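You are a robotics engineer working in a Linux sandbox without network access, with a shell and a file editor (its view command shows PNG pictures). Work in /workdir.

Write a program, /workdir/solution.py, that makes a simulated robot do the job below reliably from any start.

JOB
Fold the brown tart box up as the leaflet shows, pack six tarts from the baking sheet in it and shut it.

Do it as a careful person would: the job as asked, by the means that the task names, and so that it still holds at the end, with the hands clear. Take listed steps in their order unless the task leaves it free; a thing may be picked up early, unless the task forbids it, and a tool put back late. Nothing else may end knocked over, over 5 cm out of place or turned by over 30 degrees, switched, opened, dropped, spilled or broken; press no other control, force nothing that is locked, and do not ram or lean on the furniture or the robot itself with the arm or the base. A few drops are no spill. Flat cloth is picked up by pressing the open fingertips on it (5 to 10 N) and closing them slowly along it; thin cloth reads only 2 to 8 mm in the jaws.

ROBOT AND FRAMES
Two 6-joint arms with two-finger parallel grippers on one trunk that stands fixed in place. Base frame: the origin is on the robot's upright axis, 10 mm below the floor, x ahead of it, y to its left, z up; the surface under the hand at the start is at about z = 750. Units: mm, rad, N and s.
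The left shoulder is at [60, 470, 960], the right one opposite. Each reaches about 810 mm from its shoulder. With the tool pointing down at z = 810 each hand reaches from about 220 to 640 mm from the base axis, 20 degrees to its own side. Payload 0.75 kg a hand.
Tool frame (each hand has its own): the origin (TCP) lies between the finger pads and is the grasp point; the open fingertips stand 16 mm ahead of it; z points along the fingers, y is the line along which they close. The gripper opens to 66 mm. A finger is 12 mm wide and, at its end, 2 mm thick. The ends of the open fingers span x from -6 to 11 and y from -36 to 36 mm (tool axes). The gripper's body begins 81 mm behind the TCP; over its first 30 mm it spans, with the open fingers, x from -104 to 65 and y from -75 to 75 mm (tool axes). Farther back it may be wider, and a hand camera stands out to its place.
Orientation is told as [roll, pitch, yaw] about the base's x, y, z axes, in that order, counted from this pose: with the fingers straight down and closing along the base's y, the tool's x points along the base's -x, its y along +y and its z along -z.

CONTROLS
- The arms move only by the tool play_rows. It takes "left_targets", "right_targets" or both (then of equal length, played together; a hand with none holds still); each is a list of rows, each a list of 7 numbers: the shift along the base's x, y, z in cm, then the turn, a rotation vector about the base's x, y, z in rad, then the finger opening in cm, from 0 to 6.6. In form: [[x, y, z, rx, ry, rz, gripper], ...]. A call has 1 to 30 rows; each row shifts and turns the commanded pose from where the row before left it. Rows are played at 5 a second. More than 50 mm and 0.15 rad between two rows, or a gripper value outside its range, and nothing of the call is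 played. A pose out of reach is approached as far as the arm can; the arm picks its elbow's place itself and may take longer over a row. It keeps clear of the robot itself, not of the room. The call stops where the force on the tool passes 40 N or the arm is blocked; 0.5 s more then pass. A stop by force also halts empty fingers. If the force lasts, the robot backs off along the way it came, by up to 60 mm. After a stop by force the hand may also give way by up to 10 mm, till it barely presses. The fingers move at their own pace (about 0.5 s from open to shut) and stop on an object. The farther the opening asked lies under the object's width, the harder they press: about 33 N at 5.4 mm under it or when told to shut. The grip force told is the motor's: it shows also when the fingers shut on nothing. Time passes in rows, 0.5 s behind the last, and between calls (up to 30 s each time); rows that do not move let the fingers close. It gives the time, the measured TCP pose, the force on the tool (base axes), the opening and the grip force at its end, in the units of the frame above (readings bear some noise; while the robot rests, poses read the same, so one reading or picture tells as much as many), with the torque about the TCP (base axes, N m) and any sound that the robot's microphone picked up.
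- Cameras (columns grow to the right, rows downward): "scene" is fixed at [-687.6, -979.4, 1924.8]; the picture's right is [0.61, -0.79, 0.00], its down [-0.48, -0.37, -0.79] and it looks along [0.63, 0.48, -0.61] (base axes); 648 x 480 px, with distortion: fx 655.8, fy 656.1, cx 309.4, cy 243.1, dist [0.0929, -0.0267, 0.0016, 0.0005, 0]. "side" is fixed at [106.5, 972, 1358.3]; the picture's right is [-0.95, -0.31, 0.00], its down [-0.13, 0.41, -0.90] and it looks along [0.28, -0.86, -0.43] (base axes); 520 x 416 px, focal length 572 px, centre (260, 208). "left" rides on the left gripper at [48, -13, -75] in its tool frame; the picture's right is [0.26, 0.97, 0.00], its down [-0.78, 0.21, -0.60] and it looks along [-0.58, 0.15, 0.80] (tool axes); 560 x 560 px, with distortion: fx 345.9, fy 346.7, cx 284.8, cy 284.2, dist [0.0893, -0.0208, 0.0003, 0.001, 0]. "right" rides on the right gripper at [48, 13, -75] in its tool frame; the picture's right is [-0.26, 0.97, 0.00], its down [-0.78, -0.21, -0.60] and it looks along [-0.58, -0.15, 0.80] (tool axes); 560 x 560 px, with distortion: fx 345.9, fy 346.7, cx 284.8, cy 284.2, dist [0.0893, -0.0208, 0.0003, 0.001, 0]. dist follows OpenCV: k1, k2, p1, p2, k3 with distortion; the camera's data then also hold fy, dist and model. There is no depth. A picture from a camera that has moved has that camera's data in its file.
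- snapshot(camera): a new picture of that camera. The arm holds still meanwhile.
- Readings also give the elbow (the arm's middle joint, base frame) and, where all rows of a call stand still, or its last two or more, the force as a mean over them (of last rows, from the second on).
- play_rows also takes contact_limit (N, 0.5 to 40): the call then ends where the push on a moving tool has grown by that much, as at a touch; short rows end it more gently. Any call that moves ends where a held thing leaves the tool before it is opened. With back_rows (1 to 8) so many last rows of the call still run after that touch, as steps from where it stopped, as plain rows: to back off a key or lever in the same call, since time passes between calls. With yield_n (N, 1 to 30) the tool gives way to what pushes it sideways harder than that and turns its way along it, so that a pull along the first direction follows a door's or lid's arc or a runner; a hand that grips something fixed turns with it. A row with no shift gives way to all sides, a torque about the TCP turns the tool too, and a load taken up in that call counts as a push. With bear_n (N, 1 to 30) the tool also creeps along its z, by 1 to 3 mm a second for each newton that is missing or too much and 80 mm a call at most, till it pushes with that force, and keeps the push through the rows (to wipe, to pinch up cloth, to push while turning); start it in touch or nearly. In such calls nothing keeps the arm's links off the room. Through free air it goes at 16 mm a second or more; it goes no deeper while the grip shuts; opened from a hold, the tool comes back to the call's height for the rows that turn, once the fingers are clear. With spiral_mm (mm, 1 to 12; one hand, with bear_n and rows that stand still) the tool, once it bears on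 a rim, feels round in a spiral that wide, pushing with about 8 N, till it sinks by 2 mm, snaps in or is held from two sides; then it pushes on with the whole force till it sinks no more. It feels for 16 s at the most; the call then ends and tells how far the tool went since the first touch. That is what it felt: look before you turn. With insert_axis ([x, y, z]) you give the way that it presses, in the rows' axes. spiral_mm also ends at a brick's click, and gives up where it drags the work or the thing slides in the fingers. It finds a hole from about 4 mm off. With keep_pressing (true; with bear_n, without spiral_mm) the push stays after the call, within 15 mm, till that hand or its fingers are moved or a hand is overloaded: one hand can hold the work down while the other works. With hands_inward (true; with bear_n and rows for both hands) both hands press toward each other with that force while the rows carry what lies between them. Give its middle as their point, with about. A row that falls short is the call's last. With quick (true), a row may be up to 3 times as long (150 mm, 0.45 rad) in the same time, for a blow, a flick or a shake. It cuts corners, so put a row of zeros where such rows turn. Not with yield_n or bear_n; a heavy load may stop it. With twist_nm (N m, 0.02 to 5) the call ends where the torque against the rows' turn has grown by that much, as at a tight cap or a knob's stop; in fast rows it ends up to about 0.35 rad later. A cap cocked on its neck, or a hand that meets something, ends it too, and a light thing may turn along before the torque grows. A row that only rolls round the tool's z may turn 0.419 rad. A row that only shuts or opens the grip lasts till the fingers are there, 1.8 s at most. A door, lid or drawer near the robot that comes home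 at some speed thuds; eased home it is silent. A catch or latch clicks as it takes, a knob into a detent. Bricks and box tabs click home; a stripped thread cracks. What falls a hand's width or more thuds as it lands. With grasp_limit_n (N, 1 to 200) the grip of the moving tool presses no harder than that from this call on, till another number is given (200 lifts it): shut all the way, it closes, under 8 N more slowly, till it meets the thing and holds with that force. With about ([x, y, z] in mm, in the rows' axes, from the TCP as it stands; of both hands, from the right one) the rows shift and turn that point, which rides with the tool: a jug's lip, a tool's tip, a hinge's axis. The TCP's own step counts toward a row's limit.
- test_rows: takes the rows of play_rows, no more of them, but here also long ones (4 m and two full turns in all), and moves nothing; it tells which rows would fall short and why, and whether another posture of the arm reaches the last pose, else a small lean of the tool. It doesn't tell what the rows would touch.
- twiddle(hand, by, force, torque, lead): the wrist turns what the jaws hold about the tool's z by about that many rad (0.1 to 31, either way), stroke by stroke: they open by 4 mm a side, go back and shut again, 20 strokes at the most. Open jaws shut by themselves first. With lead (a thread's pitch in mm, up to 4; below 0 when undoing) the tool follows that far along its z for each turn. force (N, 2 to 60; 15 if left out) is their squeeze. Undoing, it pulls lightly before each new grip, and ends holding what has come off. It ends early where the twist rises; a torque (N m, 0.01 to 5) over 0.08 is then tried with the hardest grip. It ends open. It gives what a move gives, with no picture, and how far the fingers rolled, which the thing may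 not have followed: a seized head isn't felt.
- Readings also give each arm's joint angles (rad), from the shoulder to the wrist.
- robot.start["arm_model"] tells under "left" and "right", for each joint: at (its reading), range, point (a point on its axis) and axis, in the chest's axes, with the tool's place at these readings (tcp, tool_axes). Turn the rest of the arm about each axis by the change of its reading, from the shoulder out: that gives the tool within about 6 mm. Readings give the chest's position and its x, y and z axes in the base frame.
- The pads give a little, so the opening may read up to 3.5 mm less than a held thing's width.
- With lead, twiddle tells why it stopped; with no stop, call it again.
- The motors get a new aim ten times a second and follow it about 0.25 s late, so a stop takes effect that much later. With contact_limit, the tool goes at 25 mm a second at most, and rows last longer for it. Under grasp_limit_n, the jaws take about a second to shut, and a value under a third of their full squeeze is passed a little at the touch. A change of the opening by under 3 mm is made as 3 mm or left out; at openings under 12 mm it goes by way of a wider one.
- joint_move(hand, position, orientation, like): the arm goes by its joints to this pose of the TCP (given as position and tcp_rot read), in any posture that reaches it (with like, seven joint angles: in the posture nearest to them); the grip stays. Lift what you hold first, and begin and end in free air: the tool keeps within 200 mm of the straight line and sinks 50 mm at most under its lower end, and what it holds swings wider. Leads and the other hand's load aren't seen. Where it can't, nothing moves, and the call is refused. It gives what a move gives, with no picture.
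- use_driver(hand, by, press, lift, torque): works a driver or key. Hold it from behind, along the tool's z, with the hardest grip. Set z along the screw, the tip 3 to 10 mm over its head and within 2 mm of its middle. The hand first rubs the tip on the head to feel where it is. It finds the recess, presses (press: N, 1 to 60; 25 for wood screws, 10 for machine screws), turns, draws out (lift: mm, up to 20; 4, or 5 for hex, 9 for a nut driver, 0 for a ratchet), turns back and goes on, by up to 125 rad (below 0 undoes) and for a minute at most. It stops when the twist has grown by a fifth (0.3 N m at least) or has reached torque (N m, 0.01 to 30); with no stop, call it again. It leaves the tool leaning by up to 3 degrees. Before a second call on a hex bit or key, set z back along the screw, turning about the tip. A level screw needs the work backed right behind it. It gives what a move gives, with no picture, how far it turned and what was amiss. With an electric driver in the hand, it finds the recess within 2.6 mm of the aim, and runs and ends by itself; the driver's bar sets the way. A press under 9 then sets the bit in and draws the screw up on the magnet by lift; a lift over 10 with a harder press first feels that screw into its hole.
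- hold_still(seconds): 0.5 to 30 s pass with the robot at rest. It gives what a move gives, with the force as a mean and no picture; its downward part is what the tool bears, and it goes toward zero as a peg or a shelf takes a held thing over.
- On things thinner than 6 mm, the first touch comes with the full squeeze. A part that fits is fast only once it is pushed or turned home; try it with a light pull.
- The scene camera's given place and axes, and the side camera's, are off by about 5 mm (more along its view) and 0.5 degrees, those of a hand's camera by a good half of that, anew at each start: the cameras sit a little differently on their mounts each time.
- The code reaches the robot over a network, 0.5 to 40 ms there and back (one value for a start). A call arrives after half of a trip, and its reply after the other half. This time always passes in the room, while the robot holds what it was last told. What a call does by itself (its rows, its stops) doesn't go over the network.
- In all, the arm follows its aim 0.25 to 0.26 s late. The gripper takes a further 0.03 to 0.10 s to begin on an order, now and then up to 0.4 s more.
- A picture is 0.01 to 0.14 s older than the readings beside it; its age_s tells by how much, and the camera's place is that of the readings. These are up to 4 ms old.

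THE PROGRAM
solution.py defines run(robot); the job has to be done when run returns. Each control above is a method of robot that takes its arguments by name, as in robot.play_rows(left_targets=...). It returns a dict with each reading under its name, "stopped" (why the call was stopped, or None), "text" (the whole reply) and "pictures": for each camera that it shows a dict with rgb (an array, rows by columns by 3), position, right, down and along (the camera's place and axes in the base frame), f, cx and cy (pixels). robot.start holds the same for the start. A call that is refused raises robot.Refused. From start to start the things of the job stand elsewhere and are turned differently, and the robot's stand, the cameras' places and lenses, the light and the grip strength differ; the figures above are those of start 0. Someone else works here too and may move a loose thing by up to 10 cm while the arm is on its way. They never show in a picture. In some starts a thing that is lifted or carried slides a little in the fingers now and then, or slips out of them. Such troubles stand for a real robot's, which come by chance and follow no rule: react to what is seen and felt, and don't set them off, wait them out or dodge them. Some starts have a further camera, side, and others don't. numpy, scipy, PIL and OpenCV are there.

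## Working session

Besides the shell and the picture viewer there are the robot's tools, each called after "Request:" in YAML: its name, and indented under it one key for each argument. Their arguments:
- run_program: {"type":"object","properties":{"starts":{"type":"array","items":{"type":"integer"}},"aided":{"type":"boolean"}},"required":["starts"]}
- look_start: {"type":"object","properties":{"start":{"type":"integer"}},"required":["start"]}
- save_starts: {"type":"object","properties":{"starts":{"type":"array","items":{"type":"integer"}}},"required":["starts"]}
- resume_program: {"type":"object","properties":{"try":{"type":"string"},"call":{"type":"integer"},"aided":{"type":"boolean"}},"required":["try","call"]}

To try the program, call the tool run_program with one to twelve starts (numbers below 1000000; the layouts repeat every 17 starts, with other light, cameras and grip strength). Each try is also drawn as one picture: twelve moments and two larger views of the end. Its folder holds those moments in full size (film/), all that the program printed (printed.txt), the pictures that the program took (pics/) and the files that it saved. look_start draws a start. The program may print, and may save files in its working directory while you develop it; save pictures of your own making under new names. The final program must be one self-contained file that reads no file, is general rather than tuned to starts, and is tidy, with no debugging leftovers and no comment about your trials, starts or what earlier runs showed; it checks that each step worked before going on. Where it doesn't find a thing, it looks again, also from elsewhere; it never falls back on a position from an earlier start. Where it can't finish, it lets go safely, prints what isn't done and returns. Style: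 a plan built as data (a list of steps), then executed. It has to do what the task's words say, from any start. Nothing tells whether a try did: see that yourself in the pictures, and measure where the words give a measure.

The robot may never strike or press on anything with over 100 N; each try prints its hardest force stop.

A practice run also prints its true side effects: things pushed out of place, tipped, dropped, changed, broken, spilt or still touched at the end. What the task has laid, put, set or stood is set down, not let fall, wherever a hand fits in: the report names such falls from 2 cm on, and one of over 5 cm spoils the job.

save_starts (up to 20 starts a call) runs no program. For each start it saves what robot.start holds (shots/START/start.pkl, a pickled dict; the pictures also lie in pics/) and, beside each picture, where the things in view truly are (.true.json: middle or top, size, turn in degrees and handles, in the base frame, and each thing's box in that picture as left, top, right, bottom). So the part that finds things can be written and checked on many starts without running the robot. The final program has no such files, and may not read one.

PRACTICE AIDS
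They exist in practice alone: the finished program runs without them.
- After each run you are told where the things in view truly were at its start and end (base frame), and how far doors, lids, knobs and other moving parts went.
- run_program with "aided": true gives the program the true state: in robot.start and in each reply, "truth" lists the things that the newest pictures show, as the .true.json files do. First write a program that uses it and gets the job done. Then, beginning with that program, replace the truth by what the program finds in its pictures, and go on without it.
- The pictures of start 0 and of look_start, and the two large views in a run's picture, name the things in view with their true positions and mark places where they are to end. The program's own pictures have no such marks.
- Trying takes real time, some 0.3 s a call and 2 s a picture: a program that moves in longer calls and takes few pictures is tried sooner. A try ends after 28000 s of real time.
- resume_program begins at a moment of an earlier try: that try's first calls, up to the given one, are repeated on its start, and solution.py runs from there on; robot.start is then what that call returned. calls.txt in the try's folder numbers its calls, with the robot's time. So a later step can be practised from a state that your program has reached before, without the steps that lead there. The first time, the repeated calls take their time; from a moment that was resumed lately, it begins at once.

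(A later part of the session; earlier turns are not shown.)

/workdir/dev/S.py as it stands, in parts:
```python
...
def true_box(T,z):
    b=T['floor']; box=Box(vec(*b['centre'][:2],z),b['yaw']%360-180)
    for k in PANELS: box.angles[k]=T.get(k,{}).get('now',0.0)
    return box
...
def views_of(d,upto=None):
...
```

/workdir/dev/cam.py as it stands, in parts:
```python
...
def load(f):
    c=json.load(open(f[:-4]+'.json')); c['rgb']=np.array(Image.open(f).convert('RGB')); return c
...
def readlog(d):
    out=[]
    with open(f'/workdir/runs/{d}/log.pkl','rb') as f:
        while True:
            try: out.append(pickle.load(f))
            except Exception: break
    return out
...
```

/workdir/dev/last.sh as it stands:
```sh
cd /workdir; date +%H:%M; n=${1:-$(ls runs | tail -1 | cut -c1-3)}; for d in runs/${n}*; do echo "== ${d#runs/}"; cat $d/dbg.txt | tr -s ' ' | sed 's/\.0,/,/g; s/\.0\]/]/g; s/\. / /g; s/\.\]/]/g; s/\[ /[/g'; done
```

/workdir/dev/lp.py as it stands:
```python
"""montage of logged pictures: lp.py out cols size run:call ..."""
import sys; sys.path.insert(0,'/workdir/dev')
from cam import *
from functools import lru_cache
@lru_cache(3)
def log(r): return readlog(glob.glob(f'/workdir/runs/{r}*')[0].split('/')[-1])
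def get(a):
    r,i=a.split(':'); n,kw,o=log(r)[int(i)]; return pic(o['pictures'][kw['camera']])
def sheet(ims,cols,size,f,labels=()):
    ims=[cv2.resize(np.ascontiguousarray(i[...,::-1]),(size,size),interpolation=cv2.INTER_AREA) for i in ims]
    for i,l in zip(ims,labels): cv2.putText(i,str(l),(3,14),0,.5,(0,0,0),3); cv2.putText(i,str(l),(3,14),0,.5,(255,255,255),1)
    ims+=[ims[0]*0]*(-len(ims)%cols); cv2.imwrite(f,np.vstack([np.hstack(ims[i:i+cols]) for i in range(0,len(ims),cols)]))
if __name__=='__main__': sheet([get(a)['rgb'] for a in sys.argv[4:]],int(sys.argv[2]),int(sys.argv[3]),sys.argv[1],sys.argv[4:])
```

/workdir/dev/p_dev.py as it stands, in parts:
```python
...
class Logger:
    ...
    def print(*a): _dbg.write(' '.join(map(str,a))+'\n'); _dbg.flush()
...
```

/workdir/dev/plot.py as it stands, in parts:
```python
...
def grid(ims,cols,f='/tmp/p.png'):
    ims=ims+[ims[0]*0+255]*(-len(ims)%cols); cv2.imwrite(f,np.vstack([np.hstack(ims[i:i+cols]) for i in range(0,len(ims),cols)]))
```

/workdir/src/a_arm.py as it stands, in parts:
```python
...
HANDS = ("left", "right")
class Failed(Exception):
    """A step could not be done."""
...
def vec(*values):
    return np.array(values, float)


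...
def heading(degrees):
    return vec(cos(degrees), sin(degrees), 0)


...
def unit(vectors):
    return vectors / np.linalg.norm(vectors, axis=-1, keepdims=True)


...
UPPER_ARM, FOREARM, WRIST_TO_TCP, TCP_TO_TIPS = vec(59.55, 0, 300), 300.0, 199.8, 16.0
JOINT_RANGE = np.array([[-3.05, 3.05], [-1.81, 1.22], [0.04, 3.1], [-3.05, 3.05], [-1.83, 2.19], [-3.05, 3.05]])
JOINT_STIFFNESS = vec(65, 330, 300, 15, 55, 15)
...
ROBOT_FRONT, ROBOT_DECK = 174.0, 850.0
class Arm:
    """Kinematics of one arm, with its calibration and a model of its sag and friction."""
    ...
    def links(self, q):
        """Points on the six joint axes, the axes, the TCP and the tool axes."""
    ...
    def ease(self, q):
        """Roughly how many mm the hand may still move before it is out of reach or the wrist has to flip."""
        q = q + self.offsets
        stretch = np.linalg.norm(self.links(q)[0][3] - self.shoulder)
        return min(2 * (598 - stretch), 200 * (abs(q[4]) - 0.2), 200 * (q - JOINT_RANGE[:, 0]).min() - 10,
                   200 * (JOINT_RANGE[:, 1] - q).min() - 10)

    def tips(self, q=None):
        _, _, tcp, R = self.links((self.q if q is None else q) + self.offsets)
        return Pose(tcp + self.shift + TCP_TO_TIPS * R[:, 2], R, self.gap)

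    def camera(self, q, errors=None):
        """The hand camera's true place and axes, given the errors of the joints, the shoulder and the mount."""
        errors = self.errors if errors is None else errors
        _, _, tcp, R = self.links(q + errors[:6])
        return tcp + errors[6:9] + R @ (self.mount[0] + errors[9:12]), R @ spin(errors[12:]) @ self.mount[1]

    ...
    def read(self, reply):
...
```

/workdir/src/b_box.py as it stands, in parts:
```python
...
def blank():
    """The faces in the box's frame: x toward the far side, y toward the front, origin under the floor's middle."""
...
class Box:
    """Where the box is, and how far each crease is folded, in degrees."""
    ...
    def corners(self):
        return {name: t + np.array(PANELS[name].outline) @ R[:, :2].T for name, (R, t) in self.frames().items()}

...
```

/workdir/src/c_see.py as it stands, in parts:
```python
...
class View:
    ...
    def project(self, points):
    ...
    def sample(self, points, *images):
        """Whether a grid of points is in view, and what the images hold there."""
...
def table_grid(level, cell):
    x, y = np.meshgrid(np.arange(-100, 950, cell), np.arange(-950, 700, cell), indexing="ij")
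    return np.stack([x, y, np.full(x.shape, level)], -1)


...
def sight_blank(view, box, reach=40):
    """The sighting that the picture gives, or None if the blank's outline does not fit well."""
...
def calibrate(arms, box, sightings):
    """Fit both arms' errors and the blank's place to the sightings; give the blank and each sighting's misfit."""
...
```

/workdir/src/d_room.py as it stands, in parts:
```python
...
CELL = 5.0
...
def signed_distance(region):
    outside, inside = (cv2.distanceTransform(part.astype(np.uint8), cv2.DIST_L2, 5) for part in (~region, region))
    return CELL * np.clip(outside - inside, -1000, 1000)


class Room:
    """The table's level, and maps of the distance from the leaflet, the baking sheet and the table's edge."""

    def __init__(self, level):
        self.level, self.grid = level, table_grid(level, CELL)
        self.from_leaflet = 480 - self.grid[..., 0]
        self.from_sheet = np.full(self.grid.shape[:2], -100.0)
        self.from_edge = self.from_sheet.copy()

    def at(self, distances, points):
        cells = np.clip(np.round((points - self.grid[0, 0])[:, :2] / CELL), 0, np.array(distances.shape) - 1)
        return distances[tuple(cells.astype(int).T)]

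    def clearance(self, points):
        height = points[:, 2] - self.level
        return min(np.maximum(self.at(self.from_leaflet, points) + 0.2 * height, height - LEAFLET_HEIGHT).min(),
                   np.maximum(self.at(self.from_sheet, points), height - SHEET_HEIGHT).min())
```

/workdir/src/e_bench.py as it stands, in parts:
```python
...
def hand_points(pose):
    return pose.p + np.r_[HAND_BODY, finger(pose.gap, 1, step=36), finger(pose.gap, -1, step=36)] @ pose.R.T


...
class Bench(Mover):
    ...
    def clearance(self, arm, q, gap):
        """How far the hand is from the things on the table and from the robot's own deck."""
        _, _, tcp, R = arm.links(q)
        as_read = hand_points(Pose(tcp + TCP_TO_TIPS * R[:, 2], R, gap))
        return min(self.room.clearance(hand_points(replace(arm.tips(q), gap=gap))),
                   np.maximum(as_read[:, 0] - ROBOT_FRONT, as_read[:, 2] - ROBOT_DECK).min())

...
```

```bash
cd /workdir && sh dev/last.sh
```

```text
11:37
== 058_start0
#30 TEXT right hand out of reach, approached as far as the arm can: row 10 (row 10: the arm would meet the robot's body; short by 3.0 mm an
== 058_start10
[357.5 -93.5 747.9] 27.6 box=(362,-92,28) 27 [12, 11] [4 5 2 2 3 3 3 5 4 3 4 6 2 1 4 5 4 3 4 3 4 4 5] 131
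drag [347.5 -143.5 747.9] 11 [6.7 8.4 4.6] [-3.6 1.9 -2.2]
box=(345,-133,26)
== 058_start13
[449.7 -162.9 733.8] -5.3 box=(447,-167,-5) 27 [14, 11] [4 2 3 5 3 2 2 2 3 3 2 4 2 4 3 2 2 7 3 5 3 2 3 3 4] 132
drag [439.7 -212.9 733.8] -2 [5.2 8 7.6] [-2.7 9.9 0.2]
box=(439,-204,-4)
== 058_start15
[345.8 -69.8 734.2] -17.8 box=(346,-71,-18) 27 [13, 12] [3 3 2 4 2 1 2 3 4 2 1 2 5 2 1 2 1 2 1 3 1 3 1 2 2] 136
drag [335.8 -119.8 734.2] -7 [2.7 8.7 10.1] [-5.9 8.8 0.2]
box=(344,-110,-15)
== 058_start16
[416.5 -263.1 740.6] 9.5 box=(420,-265,10) 27 [14, 10] [5 2 3 3 3 4 2 3 4 3 2 4 3 2 2 4 2 2 2 2 1 2 3 2] 125
drag [406.5 -313.1 740.6] 4 [6.9 7.2 9.2] [2.7 11.6 1.3]
box=(406,-305,7)
== 058_start2
[326.1 -304.5 738.1] -24.0 box=(328,-305,-24) 27 [13, 10] [2 4 4 2 4 5 4 4 4 3 3 2 3 1 2 2 1 1 1 1 1 2 2] 112
drag [316.1 -354.5 738.1] -10 [1.8 7.9 13.7] [1.4 5.9 1.7]
box=(334,-344,-21)
== 058_start4
[341.1 -239.9 739.1] -24.6 box=(330,-244,-25) 27 [12, 10] [2 3 1 4 2 5 4 7 2 4 3 4 2 3 4 3 3 2 2 5 4 4] 113
drag [331.1 -289.9 739.1] -10 [3.1 6.8 9.6] [-2.6 4.5 -1.4]
box=(340,-282,-23)
== 058_start8
[435.4 -289 743.4] 10.9 box=(441,-288,11) 27 [14, 10] [3 4 4 2 3 1 3 4 3 3 2 4 5 3 4 2 4 5 2 2 2 2 2 4] 131
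drag [425.4 -339 743.4] 4 [4.9 5.2 6.8] [0.9 12.3 -0.1]
box=(426,-326,8)
== 058_start9
[335.6 -265.2 743.4] 27.9 box=(338,-264,28) 27 [13, 10] [4 3 3 2 2 4 2 3 2 3 2 1 2 5 4 4 5 2 4 3 2 5 3] 124
drag [325.6 -315.2 743.4] 11 [5.3 6.4 10.8] [5.9 8.7 0.5]
box=(323,-301,28)
```

```bash
cd /workdir/dev; python3 - <<'E'
from S import *
L=readlog('058_start0'); o=L[30][2]; a=Arm('right'); a.read(o); P=hand_points(a.tips()); print(a.q,a.tips().p)
d=np.hypot(P[:,0]-60,P[:,1]+470); i=np.argsort(d)[:3]; print(P[i],d[i],(P[i]-a.tips().p)@a.tips().R); print(P[P[:,0].argmin()], a.links(a.q)[0][2:4])
# nearest approach in the runs that worked
for r in glob.glob('/workdir/runs/05[78]*'):
    best=[]
    for n,kw,o in readlog(r.split('/')[-1]):
        if n=='play_rows': a.read(o); P=hand_points(a.tips()); d=np.hypot(P[:,0]-60,P[:,1]+470); best.append((d.min().round(),P[d.argmin(),2].round(),*a.q[[4,5]].round(2)))
    print(r[-7:],np.array(min(best)),np.array(max(best,key=lambda b:b[2])))
E
```

```text
[ 0.17 -0.56  2.82  0.86  0.56  1.86] [ 256.69 -346.79  880.91]
[[ 123.78 -461.16  942.37]
 [ 128.31 -457.79 1064.31]
 [ 132.14 -450.01  923.45]] [64.4  69.39 74.86] [[-106.   -22.  -151. ]
 [ -30.   -32.  -246. ]
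 [-106.   -22.  -127.5]]
[ 123.78 -461.16  942.37] [[ -48.14 -488.79 1245.48]
 [ 179.97 -449.16 1054.7 ]]
_start0 [ 64.   942.     0.56   1.86] [ 255.  1090.     1.8   -0.1]
_start2 [ 81.   982.     1.07   1.07] [428.   881.     1.96   2.08]
start10 [  87.   1058.      1.48   -0.94] [ 436.   1085.      1.82    0.71]
_start4 [ 103.   1119.      1.24    1.87] [ 387.   1092.      2.05   -1.07]
_start6 [ 110.  1116.     1.3    1.6] [ 250.   1092.      1.77   -0.92]
start16 [  58.   1178.      0.87    1.48] [ 400.   1072.      1.8    -0.92]
start15 [  99.   1032.     -0.25   -1.98] [ 431.   1107.      1.96   -1.75]
_start9 [  79.   1190.      1.02    1.66] [425.   887.     1.98   1.99]
_start8 [  59.   1172.      0.95    1.06] [ 439.   1079.      1.88   -0.76]
start13 [ 116.   1118.      1.6    -0.04] [ 423.   1094.      1.79   -0.82]
```

```bash
cd /workdir && python3 - <<'E'
s=open('src/e_bench.py').read()
s=s.replace('''                   np.maximum(as_read[:, 0] - ROBOT_FRONT, as_read[:, 2] - ROBOT_DECK).min())''','''                   np.maximum(as_read[:, 0] - ROBOT_FRONT, as_read[:, 2] - ROBOT_DECK).min(),
                   np.maximum(np.hypot(*(as_read - arm.shoulder).T[:2]) - 105, as_read[:, 2] - 1030).min())''')
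open('src/e_bench.py','w').write(s)
s=open('src/a_arm.py').read().replace("[0.04, 3.1]","[0.04, 2.7]"); open('src/a_arm.py','w').write(s)
E
cd dev; cat >> S.py <<'E'
def surveyed(d):
    """arms, views, box of a run's survey (cached calibration)"""
    arms,V=views_of(d,75); V=V[:27]; f=f'/tmp/cal_{d}.pkl'
    try: E,o,y=pickle.load(open(f,'rb')); box=Box(o,y)
    except Exception:
        T=V[0].T; box=true_box(T,T['floor']['foot_top_z'][0]); S_=[]
        for v in V:
            if g:=sight_blank(v,box): S_.append(g); box,m=calibrate(arms,box,S_)
        for r in (12,4): box,m=calibrate(arms,box,[g for v in V if (g:=sight_blank(v,box,r))])
        E={h:a.errors for h,a in arms.items()}; pickle.dump((E,box.origin,box.yaw),open(f,'wb'))
    for h in HANDS: arms[h].errors[:]=E[h]
    for v in V: v.eye,v.axes=v.arm.camera(v.q)
    return arms,V,box
SURVEYS=['057_start6']+[f'058_start{s}' for s in (2,4,8,9,10,13,15,16)]
E
python3 - <<'E'
from S import *
ims=[]
for d in SURVEYS:
    arms,V,box=surveyed(d); G=table_grid(box.origin[2],5.)
    card=np.zeros(G.shape[:2],np.uint8)
    for c in box.corners().values(): cv2.fillConvexPoly(card,np.round((c-G[0,0])[:,1::-1]/5).astype(np.int32),1)
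    sd=signed_distance(card>0); out=[]
    for v in V:
        seen,ch=v.sample(G,cv2.GaussianBlur((v.rgb[...,1]-v.rgb[...,0])/(v.rgb[...,1]+v.rgb[...,0]+40),(0,0),1)); out.append(np.where(seen&(np.hypot(*(G-v.eye).T[:2]).T<2.2*(v.eye[2]-G[0,0,2])),ch,np.nan))
    out=np.array(out)
    for h in HANDS:
        k=[v.arm.name==h for v in V]; c=np.nanmedian(out[k][:,sd<-10]); t=np.nanmedian(out[k][:,(sd>10)&(sd<30)]); out[k]=(out[k]-c)/(t-c); print(d,h,round(c,3),round(t,3),end=' ')
    print()
    m=np.nan_to_num(out,nan=-1); m=np.sort(m,0)[-1]
    im=cv2.applyColorMap((np.clip(m/1.5,0,1)*255).astype(np.uint8),cv2.COLORMAP_TURBO)[::-1,::-1][:170]; ims.append(cv2.resize(im,None,fx=1.7,fy=1.7))
cv2.imwrite('/tmp/m.jpg',np.vstack([np.hstack(ims[i:i+3]) for i in (0,3,6)]))
E
```

```text
057_start6 left -0.014 0.101 057_start6 right -0.015 0.123 Traceback (most recent call last):
  File "<stdin>", line 4, in <module>
  File "/workdir/dev/S.py", line 30, in surveyed
    arms,V=views_of(d,75); V=V[:27]; f=f'/tmp/cal_{d}.pkl'
           ~~~~~~~~^^^^^^
  File "/workdir/dev/S.py", line 26, in views_of
    elif i>4 and kw['camera'] in HANDS: a=arms[kw['camera']]; v=View(pic(o['pictures'][a.name]),a); v.i=i; v.T=dict(T); v.truth=o.get('truth',[]); V.append(v)
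                                                                ~~~~^^^^^^^^^^^^^^^^^^^^^^^^^^^^^^
  File "/workdir/src/c_see.py", line 56, in __init__
    self.q = arm.joints(picture["position"] - R @ arm.mount[0], R, arm.q)
             ~~~~~~~~~~^^^^^^^^^^^^^^^^^^^^^^^^^^^^^^^^^^^^^^^^^^^^^^^^^^
  File "/workdir/src/a_arm.py", line 139, in joints
    raise Unreachable
S.Unreachable
```

View /tmp/m.jpg

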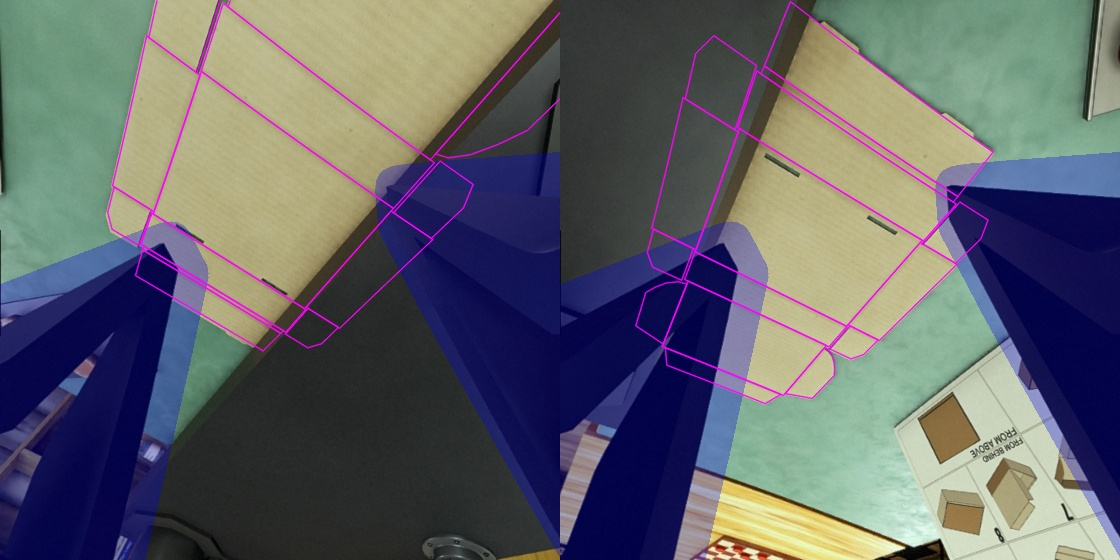

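```bash
cd /workdir && python3 - <<'E'
s=open('src/a_arm.py').read().replace("[0.04, 2.7]","[0.04, 3.1]").replace("min(2 * (598 - stretch), 200","min(2 * (598 - stretch), stretch - 215, 200").replace(", 200 * (q - JOINT_RANGE[:, 0]).min() - 10,\n                   200",",\n                   200 * (q - JOINT_RANGE[:, 0]).min() - 10, 200"); open('src/a_arm.py','w').write(s)
E
cd dev; cat > t3.py <<'E'
from S import *
ims=[]
for d in SURVEYS:
    arms,V,box=surveyed(d); G=table_grid(box.origin[2],5.)
    card=np.zeros(G.shape[:2],np.uint8)
    for c in box.corners().values(): cv2.fillConvexPoly(card,np.round((c-G[0,0])[:,1::-1]/5).astype(np.int32),1)
    sd=signed_distance(card>0); out=[]
    for v in V:
        seen,ch=v.sample(G,cv2.GaussianBlur((v.rgb[...,1]-v.rgb[...,0])/(v.rgb[...,1]+v.rgb[...,0]+40),(0,0),1)); out.append(np.where(seen&(np.hypot(*(G-v.eye).T[:2]).T<2.2*(v.eye[2]-G[0,0,2])),ch,np.nan))
    out=np.array(out)
    for h in HANDS:
        k=[v.arm.name==h for v in V]; c=np.nanmedian(out[k][:,sd<-10]); t=np.nanmedian(out[k][:,(sd>10)&(sd<30)]); out[k]=(out[k]-c)/(t-c); print(d,h,round(c,3),round(t,3),end=' ')
    print()
    m=np.nan_to_num(out,nan=-1); m=np.sort(m,0)[-1]
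    im=cv2.applyColorMap((np.clip(m/1.5,0,1)*255).astype(np.uint8),cv2.COLORMAP_TURBO)[::-1,::-1][:170]; ims.append(cv2.resize(im,None,fx=1.7,fy=1.7))
cv2.imwrite('/tmp/m.jpg',np.vstack([np.hstack(ims[i:i+3]) for i in (0,3,6)]))
E
rm /tmp/m.jpg; python3 t3.py
```

```text
057_start6 left -0.014 0.101 057_start6 right -0.015 0.123 
058_start2 left -0.021 0.116 058_start2 right -0.036 0.106 
058_start4 left -0.018 0.074 058_start4 right -0.049 0.044 
058_start8 left -0.056 0.064 058_start8 right -0.051 0.073 
058_start9 left -0.038 0.074 058_start9 right -0.043 0.098 
058_start10 left -0.089 0.039 058_start10 right -0.032 0.099 
058_start13 left 0.0 0.047 058_start13 right 0.008 0.084 
058_start15 left 0.004 0.1 058_start15 right -0.029 0.093 
058_start16 left -0.034 0.063 058_start16 right -0.016 0.081 
```

View /tmp/m.jpg

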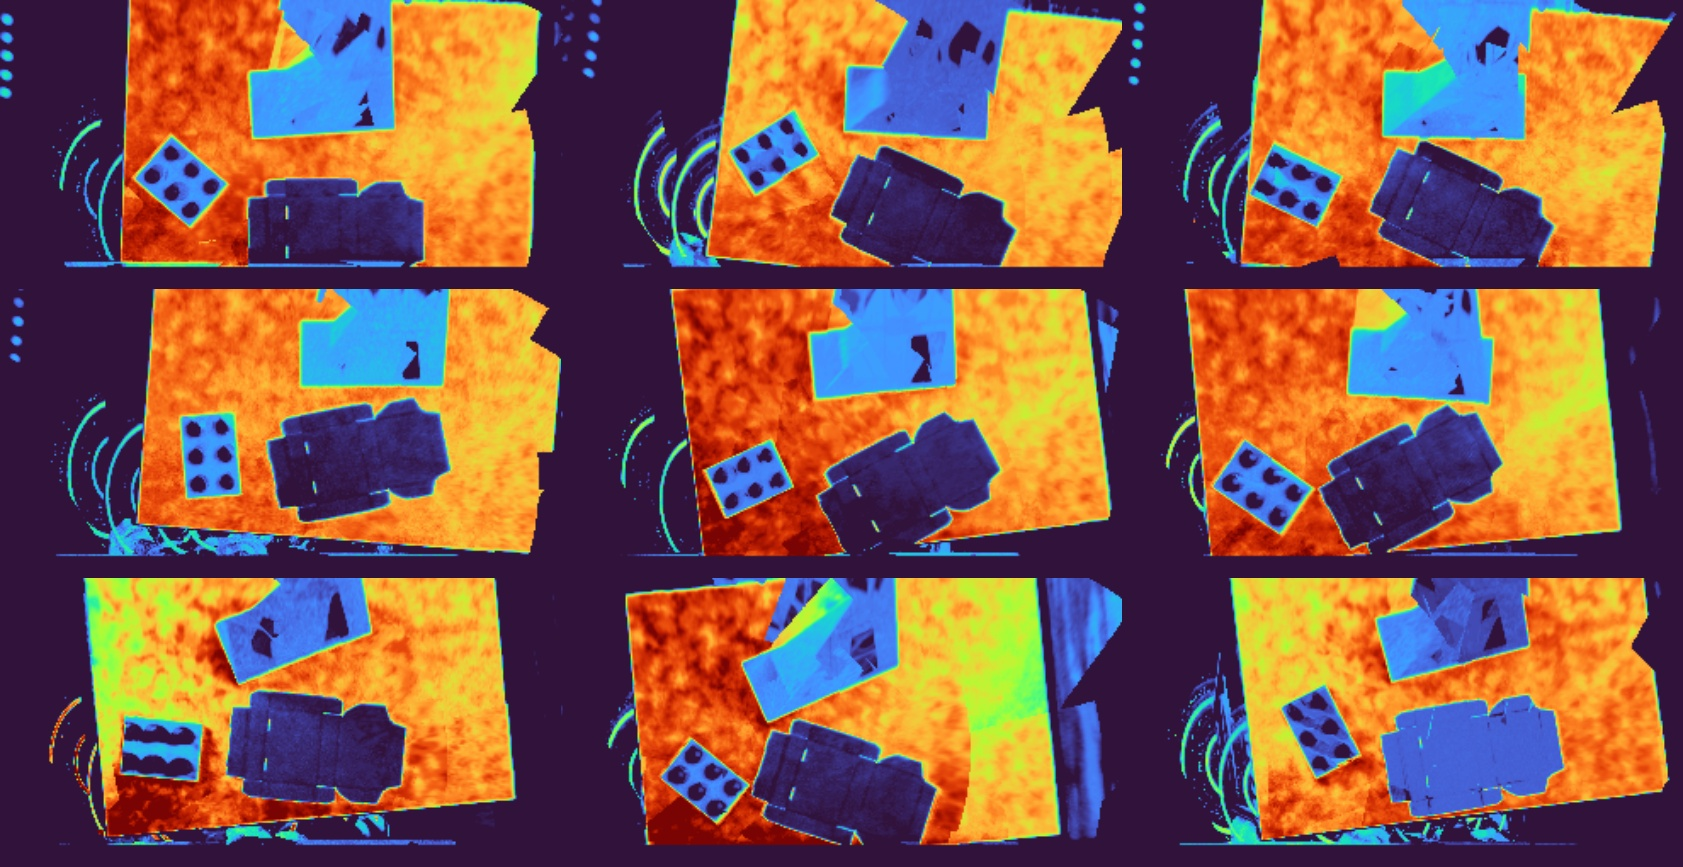

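```bash
cd /workdir && cat >> src/d_room.py <<'E'

    def covered(self, outlines):
        mask = np.zeros(self.grid.shape[:2], np.uint8)
        for corners in outlines:
            cv2.fillConvexPoly(mask, np.round((corners - self.grid[0, 0])[:, 1::-1] / CELL).astype(np.int32), 1)
        return mask > 0

    def bare(self, views, from_blank):
        """Where one of a camera's pictures shows the colour that the table has round the blank."""
        tints = []
        for view in views:
            red, green, _ = cv2.split(cv2.GaussianBlur(view.rgb, (0, 0), 1))
            seen, tint = view.sample(self.grid, (green - red) / (green + red + 40))
            tints.append(np.where(seen & (unit(view.eye - self.grid)[..., 2] > 0.4), tint, np.nan))
        tints = np.array(tints)
        card, table = np.nanmedian(tints[:, from_blank < -10]), np.nanmedian(tints[:, abs(from_blank - 20) < 10])
        return ((tints - card) / (table - card) > 0.72).any(0)

    def chart(self, views, box):
        """Map the table, and what stands on it: the baking sheet is the small thing nearest to the box's front."""
        from_blank = signed_distance(self.covered(box.corners().values()))
        bare = np.any([self.bare([view for view in views if view.arm.name == name], from_blank) for name in HANDS], 0)
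        _, parts = cv2.connectedComponents(opened(bare | (from_blank < 12), 5))
        free = parts == np.median(parts[from_blank < 0])
        table = self.covered([self.grid[free][cv2.convexHull(np.argwhere(free).astype(np.int32), returnPoints=False)[:, 0]]])
        count, things = cv2.connectedComponents(opened(table & ~free, 9))
        things = [things == number for number in range(1, count)]
        front = box.origin + 300 * heading(box.yaw + 90)
        small = [thing for thing in things if 20000 < thing.sum() * CELL ** 2 < 65000]
        if not small:
            raise Failed("the baking sheet is not to be seen")
        sheet = min(small, key=lambda thing: np.linalg.norm(self.grid[thing].mean(0) - front))
        self.from_sheet, self.from_edge = signed_distance(sheet), -signed_distance(table)
        self.from_leaflet = signed_distance(np.any([thing for thing in things if thing.sum() * CELL ** 2 > 20000], 0) & ~sheet)
E
python3 - <<'E'
s=open('/workdir/src/d_room.py').read()
s=s.replace('''class Room:''','''def opened(mask, size):
    return cv2.morphologyEx(mask.astype(np.uint8), cv2.MORPH_OPEN, cv2.getStructuringElement(cv2.MORPH_ELLIPSE, (size, size)))


class Room:''').replace("0.2 * height","0.25 * height")
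s=s.replace("things = [things == number for number in range(1, count)]","things = [(signed_distance(things == number) < 16) & table & ~free for number in range(1, count)]")
open('/workdir/src/d_room.py','w').write(s)
E
cd dev; cat > t3.py <<'E'
from S import *
ims=[];crops=[]
for d in SURVEYS:
    arms,V,box=surveyed(d); r=Room(box.origin[2]); r.chart(V,box); pickle.dump((r.level,r.from_leaflet,r.from_sheet,r.from_edge),open(f'/tmp/room_{d}.pkl','wb'))
    im=np.dstack([r.from_leaflet<0,r.from_edge>0,r.from_sheet<0]).astype(np.uint8)*200; ims.append(cv2.resize(im[::-1,::-1][:170],(200,103)))
    t=[t for t in V[15].truth+V[16].truth+V[17].truth if t['name']=='tart'][0]; P=vec(*t['centre']); c=[]
    ok=sorted([v for v in V if v.sample((P+35*np.array([X,Y,-X,-Y]))[None])[0].all() and np.linalg.norm(v.eye-P)<480],key=lambda v:unit(v.eye-P)[2])
    for v in (ok[-1],ok[0]): c.append(cv2.resize(cv2.getRectSubPix(v.lens['rgb'],(80,80),tuple(v.project(P))),(200,200),interpolation=cv2.INTER_CUBIC)[...,::-1])
    crops.append(np.vstack(c))
cv2.imwrite('/tmp/m.jpg',np.vstack([np.hstack(ims),np.hstack(crops)]))
E
rm /tmp/m.jpg; python3 t3.py
```

```text
(no output)
```

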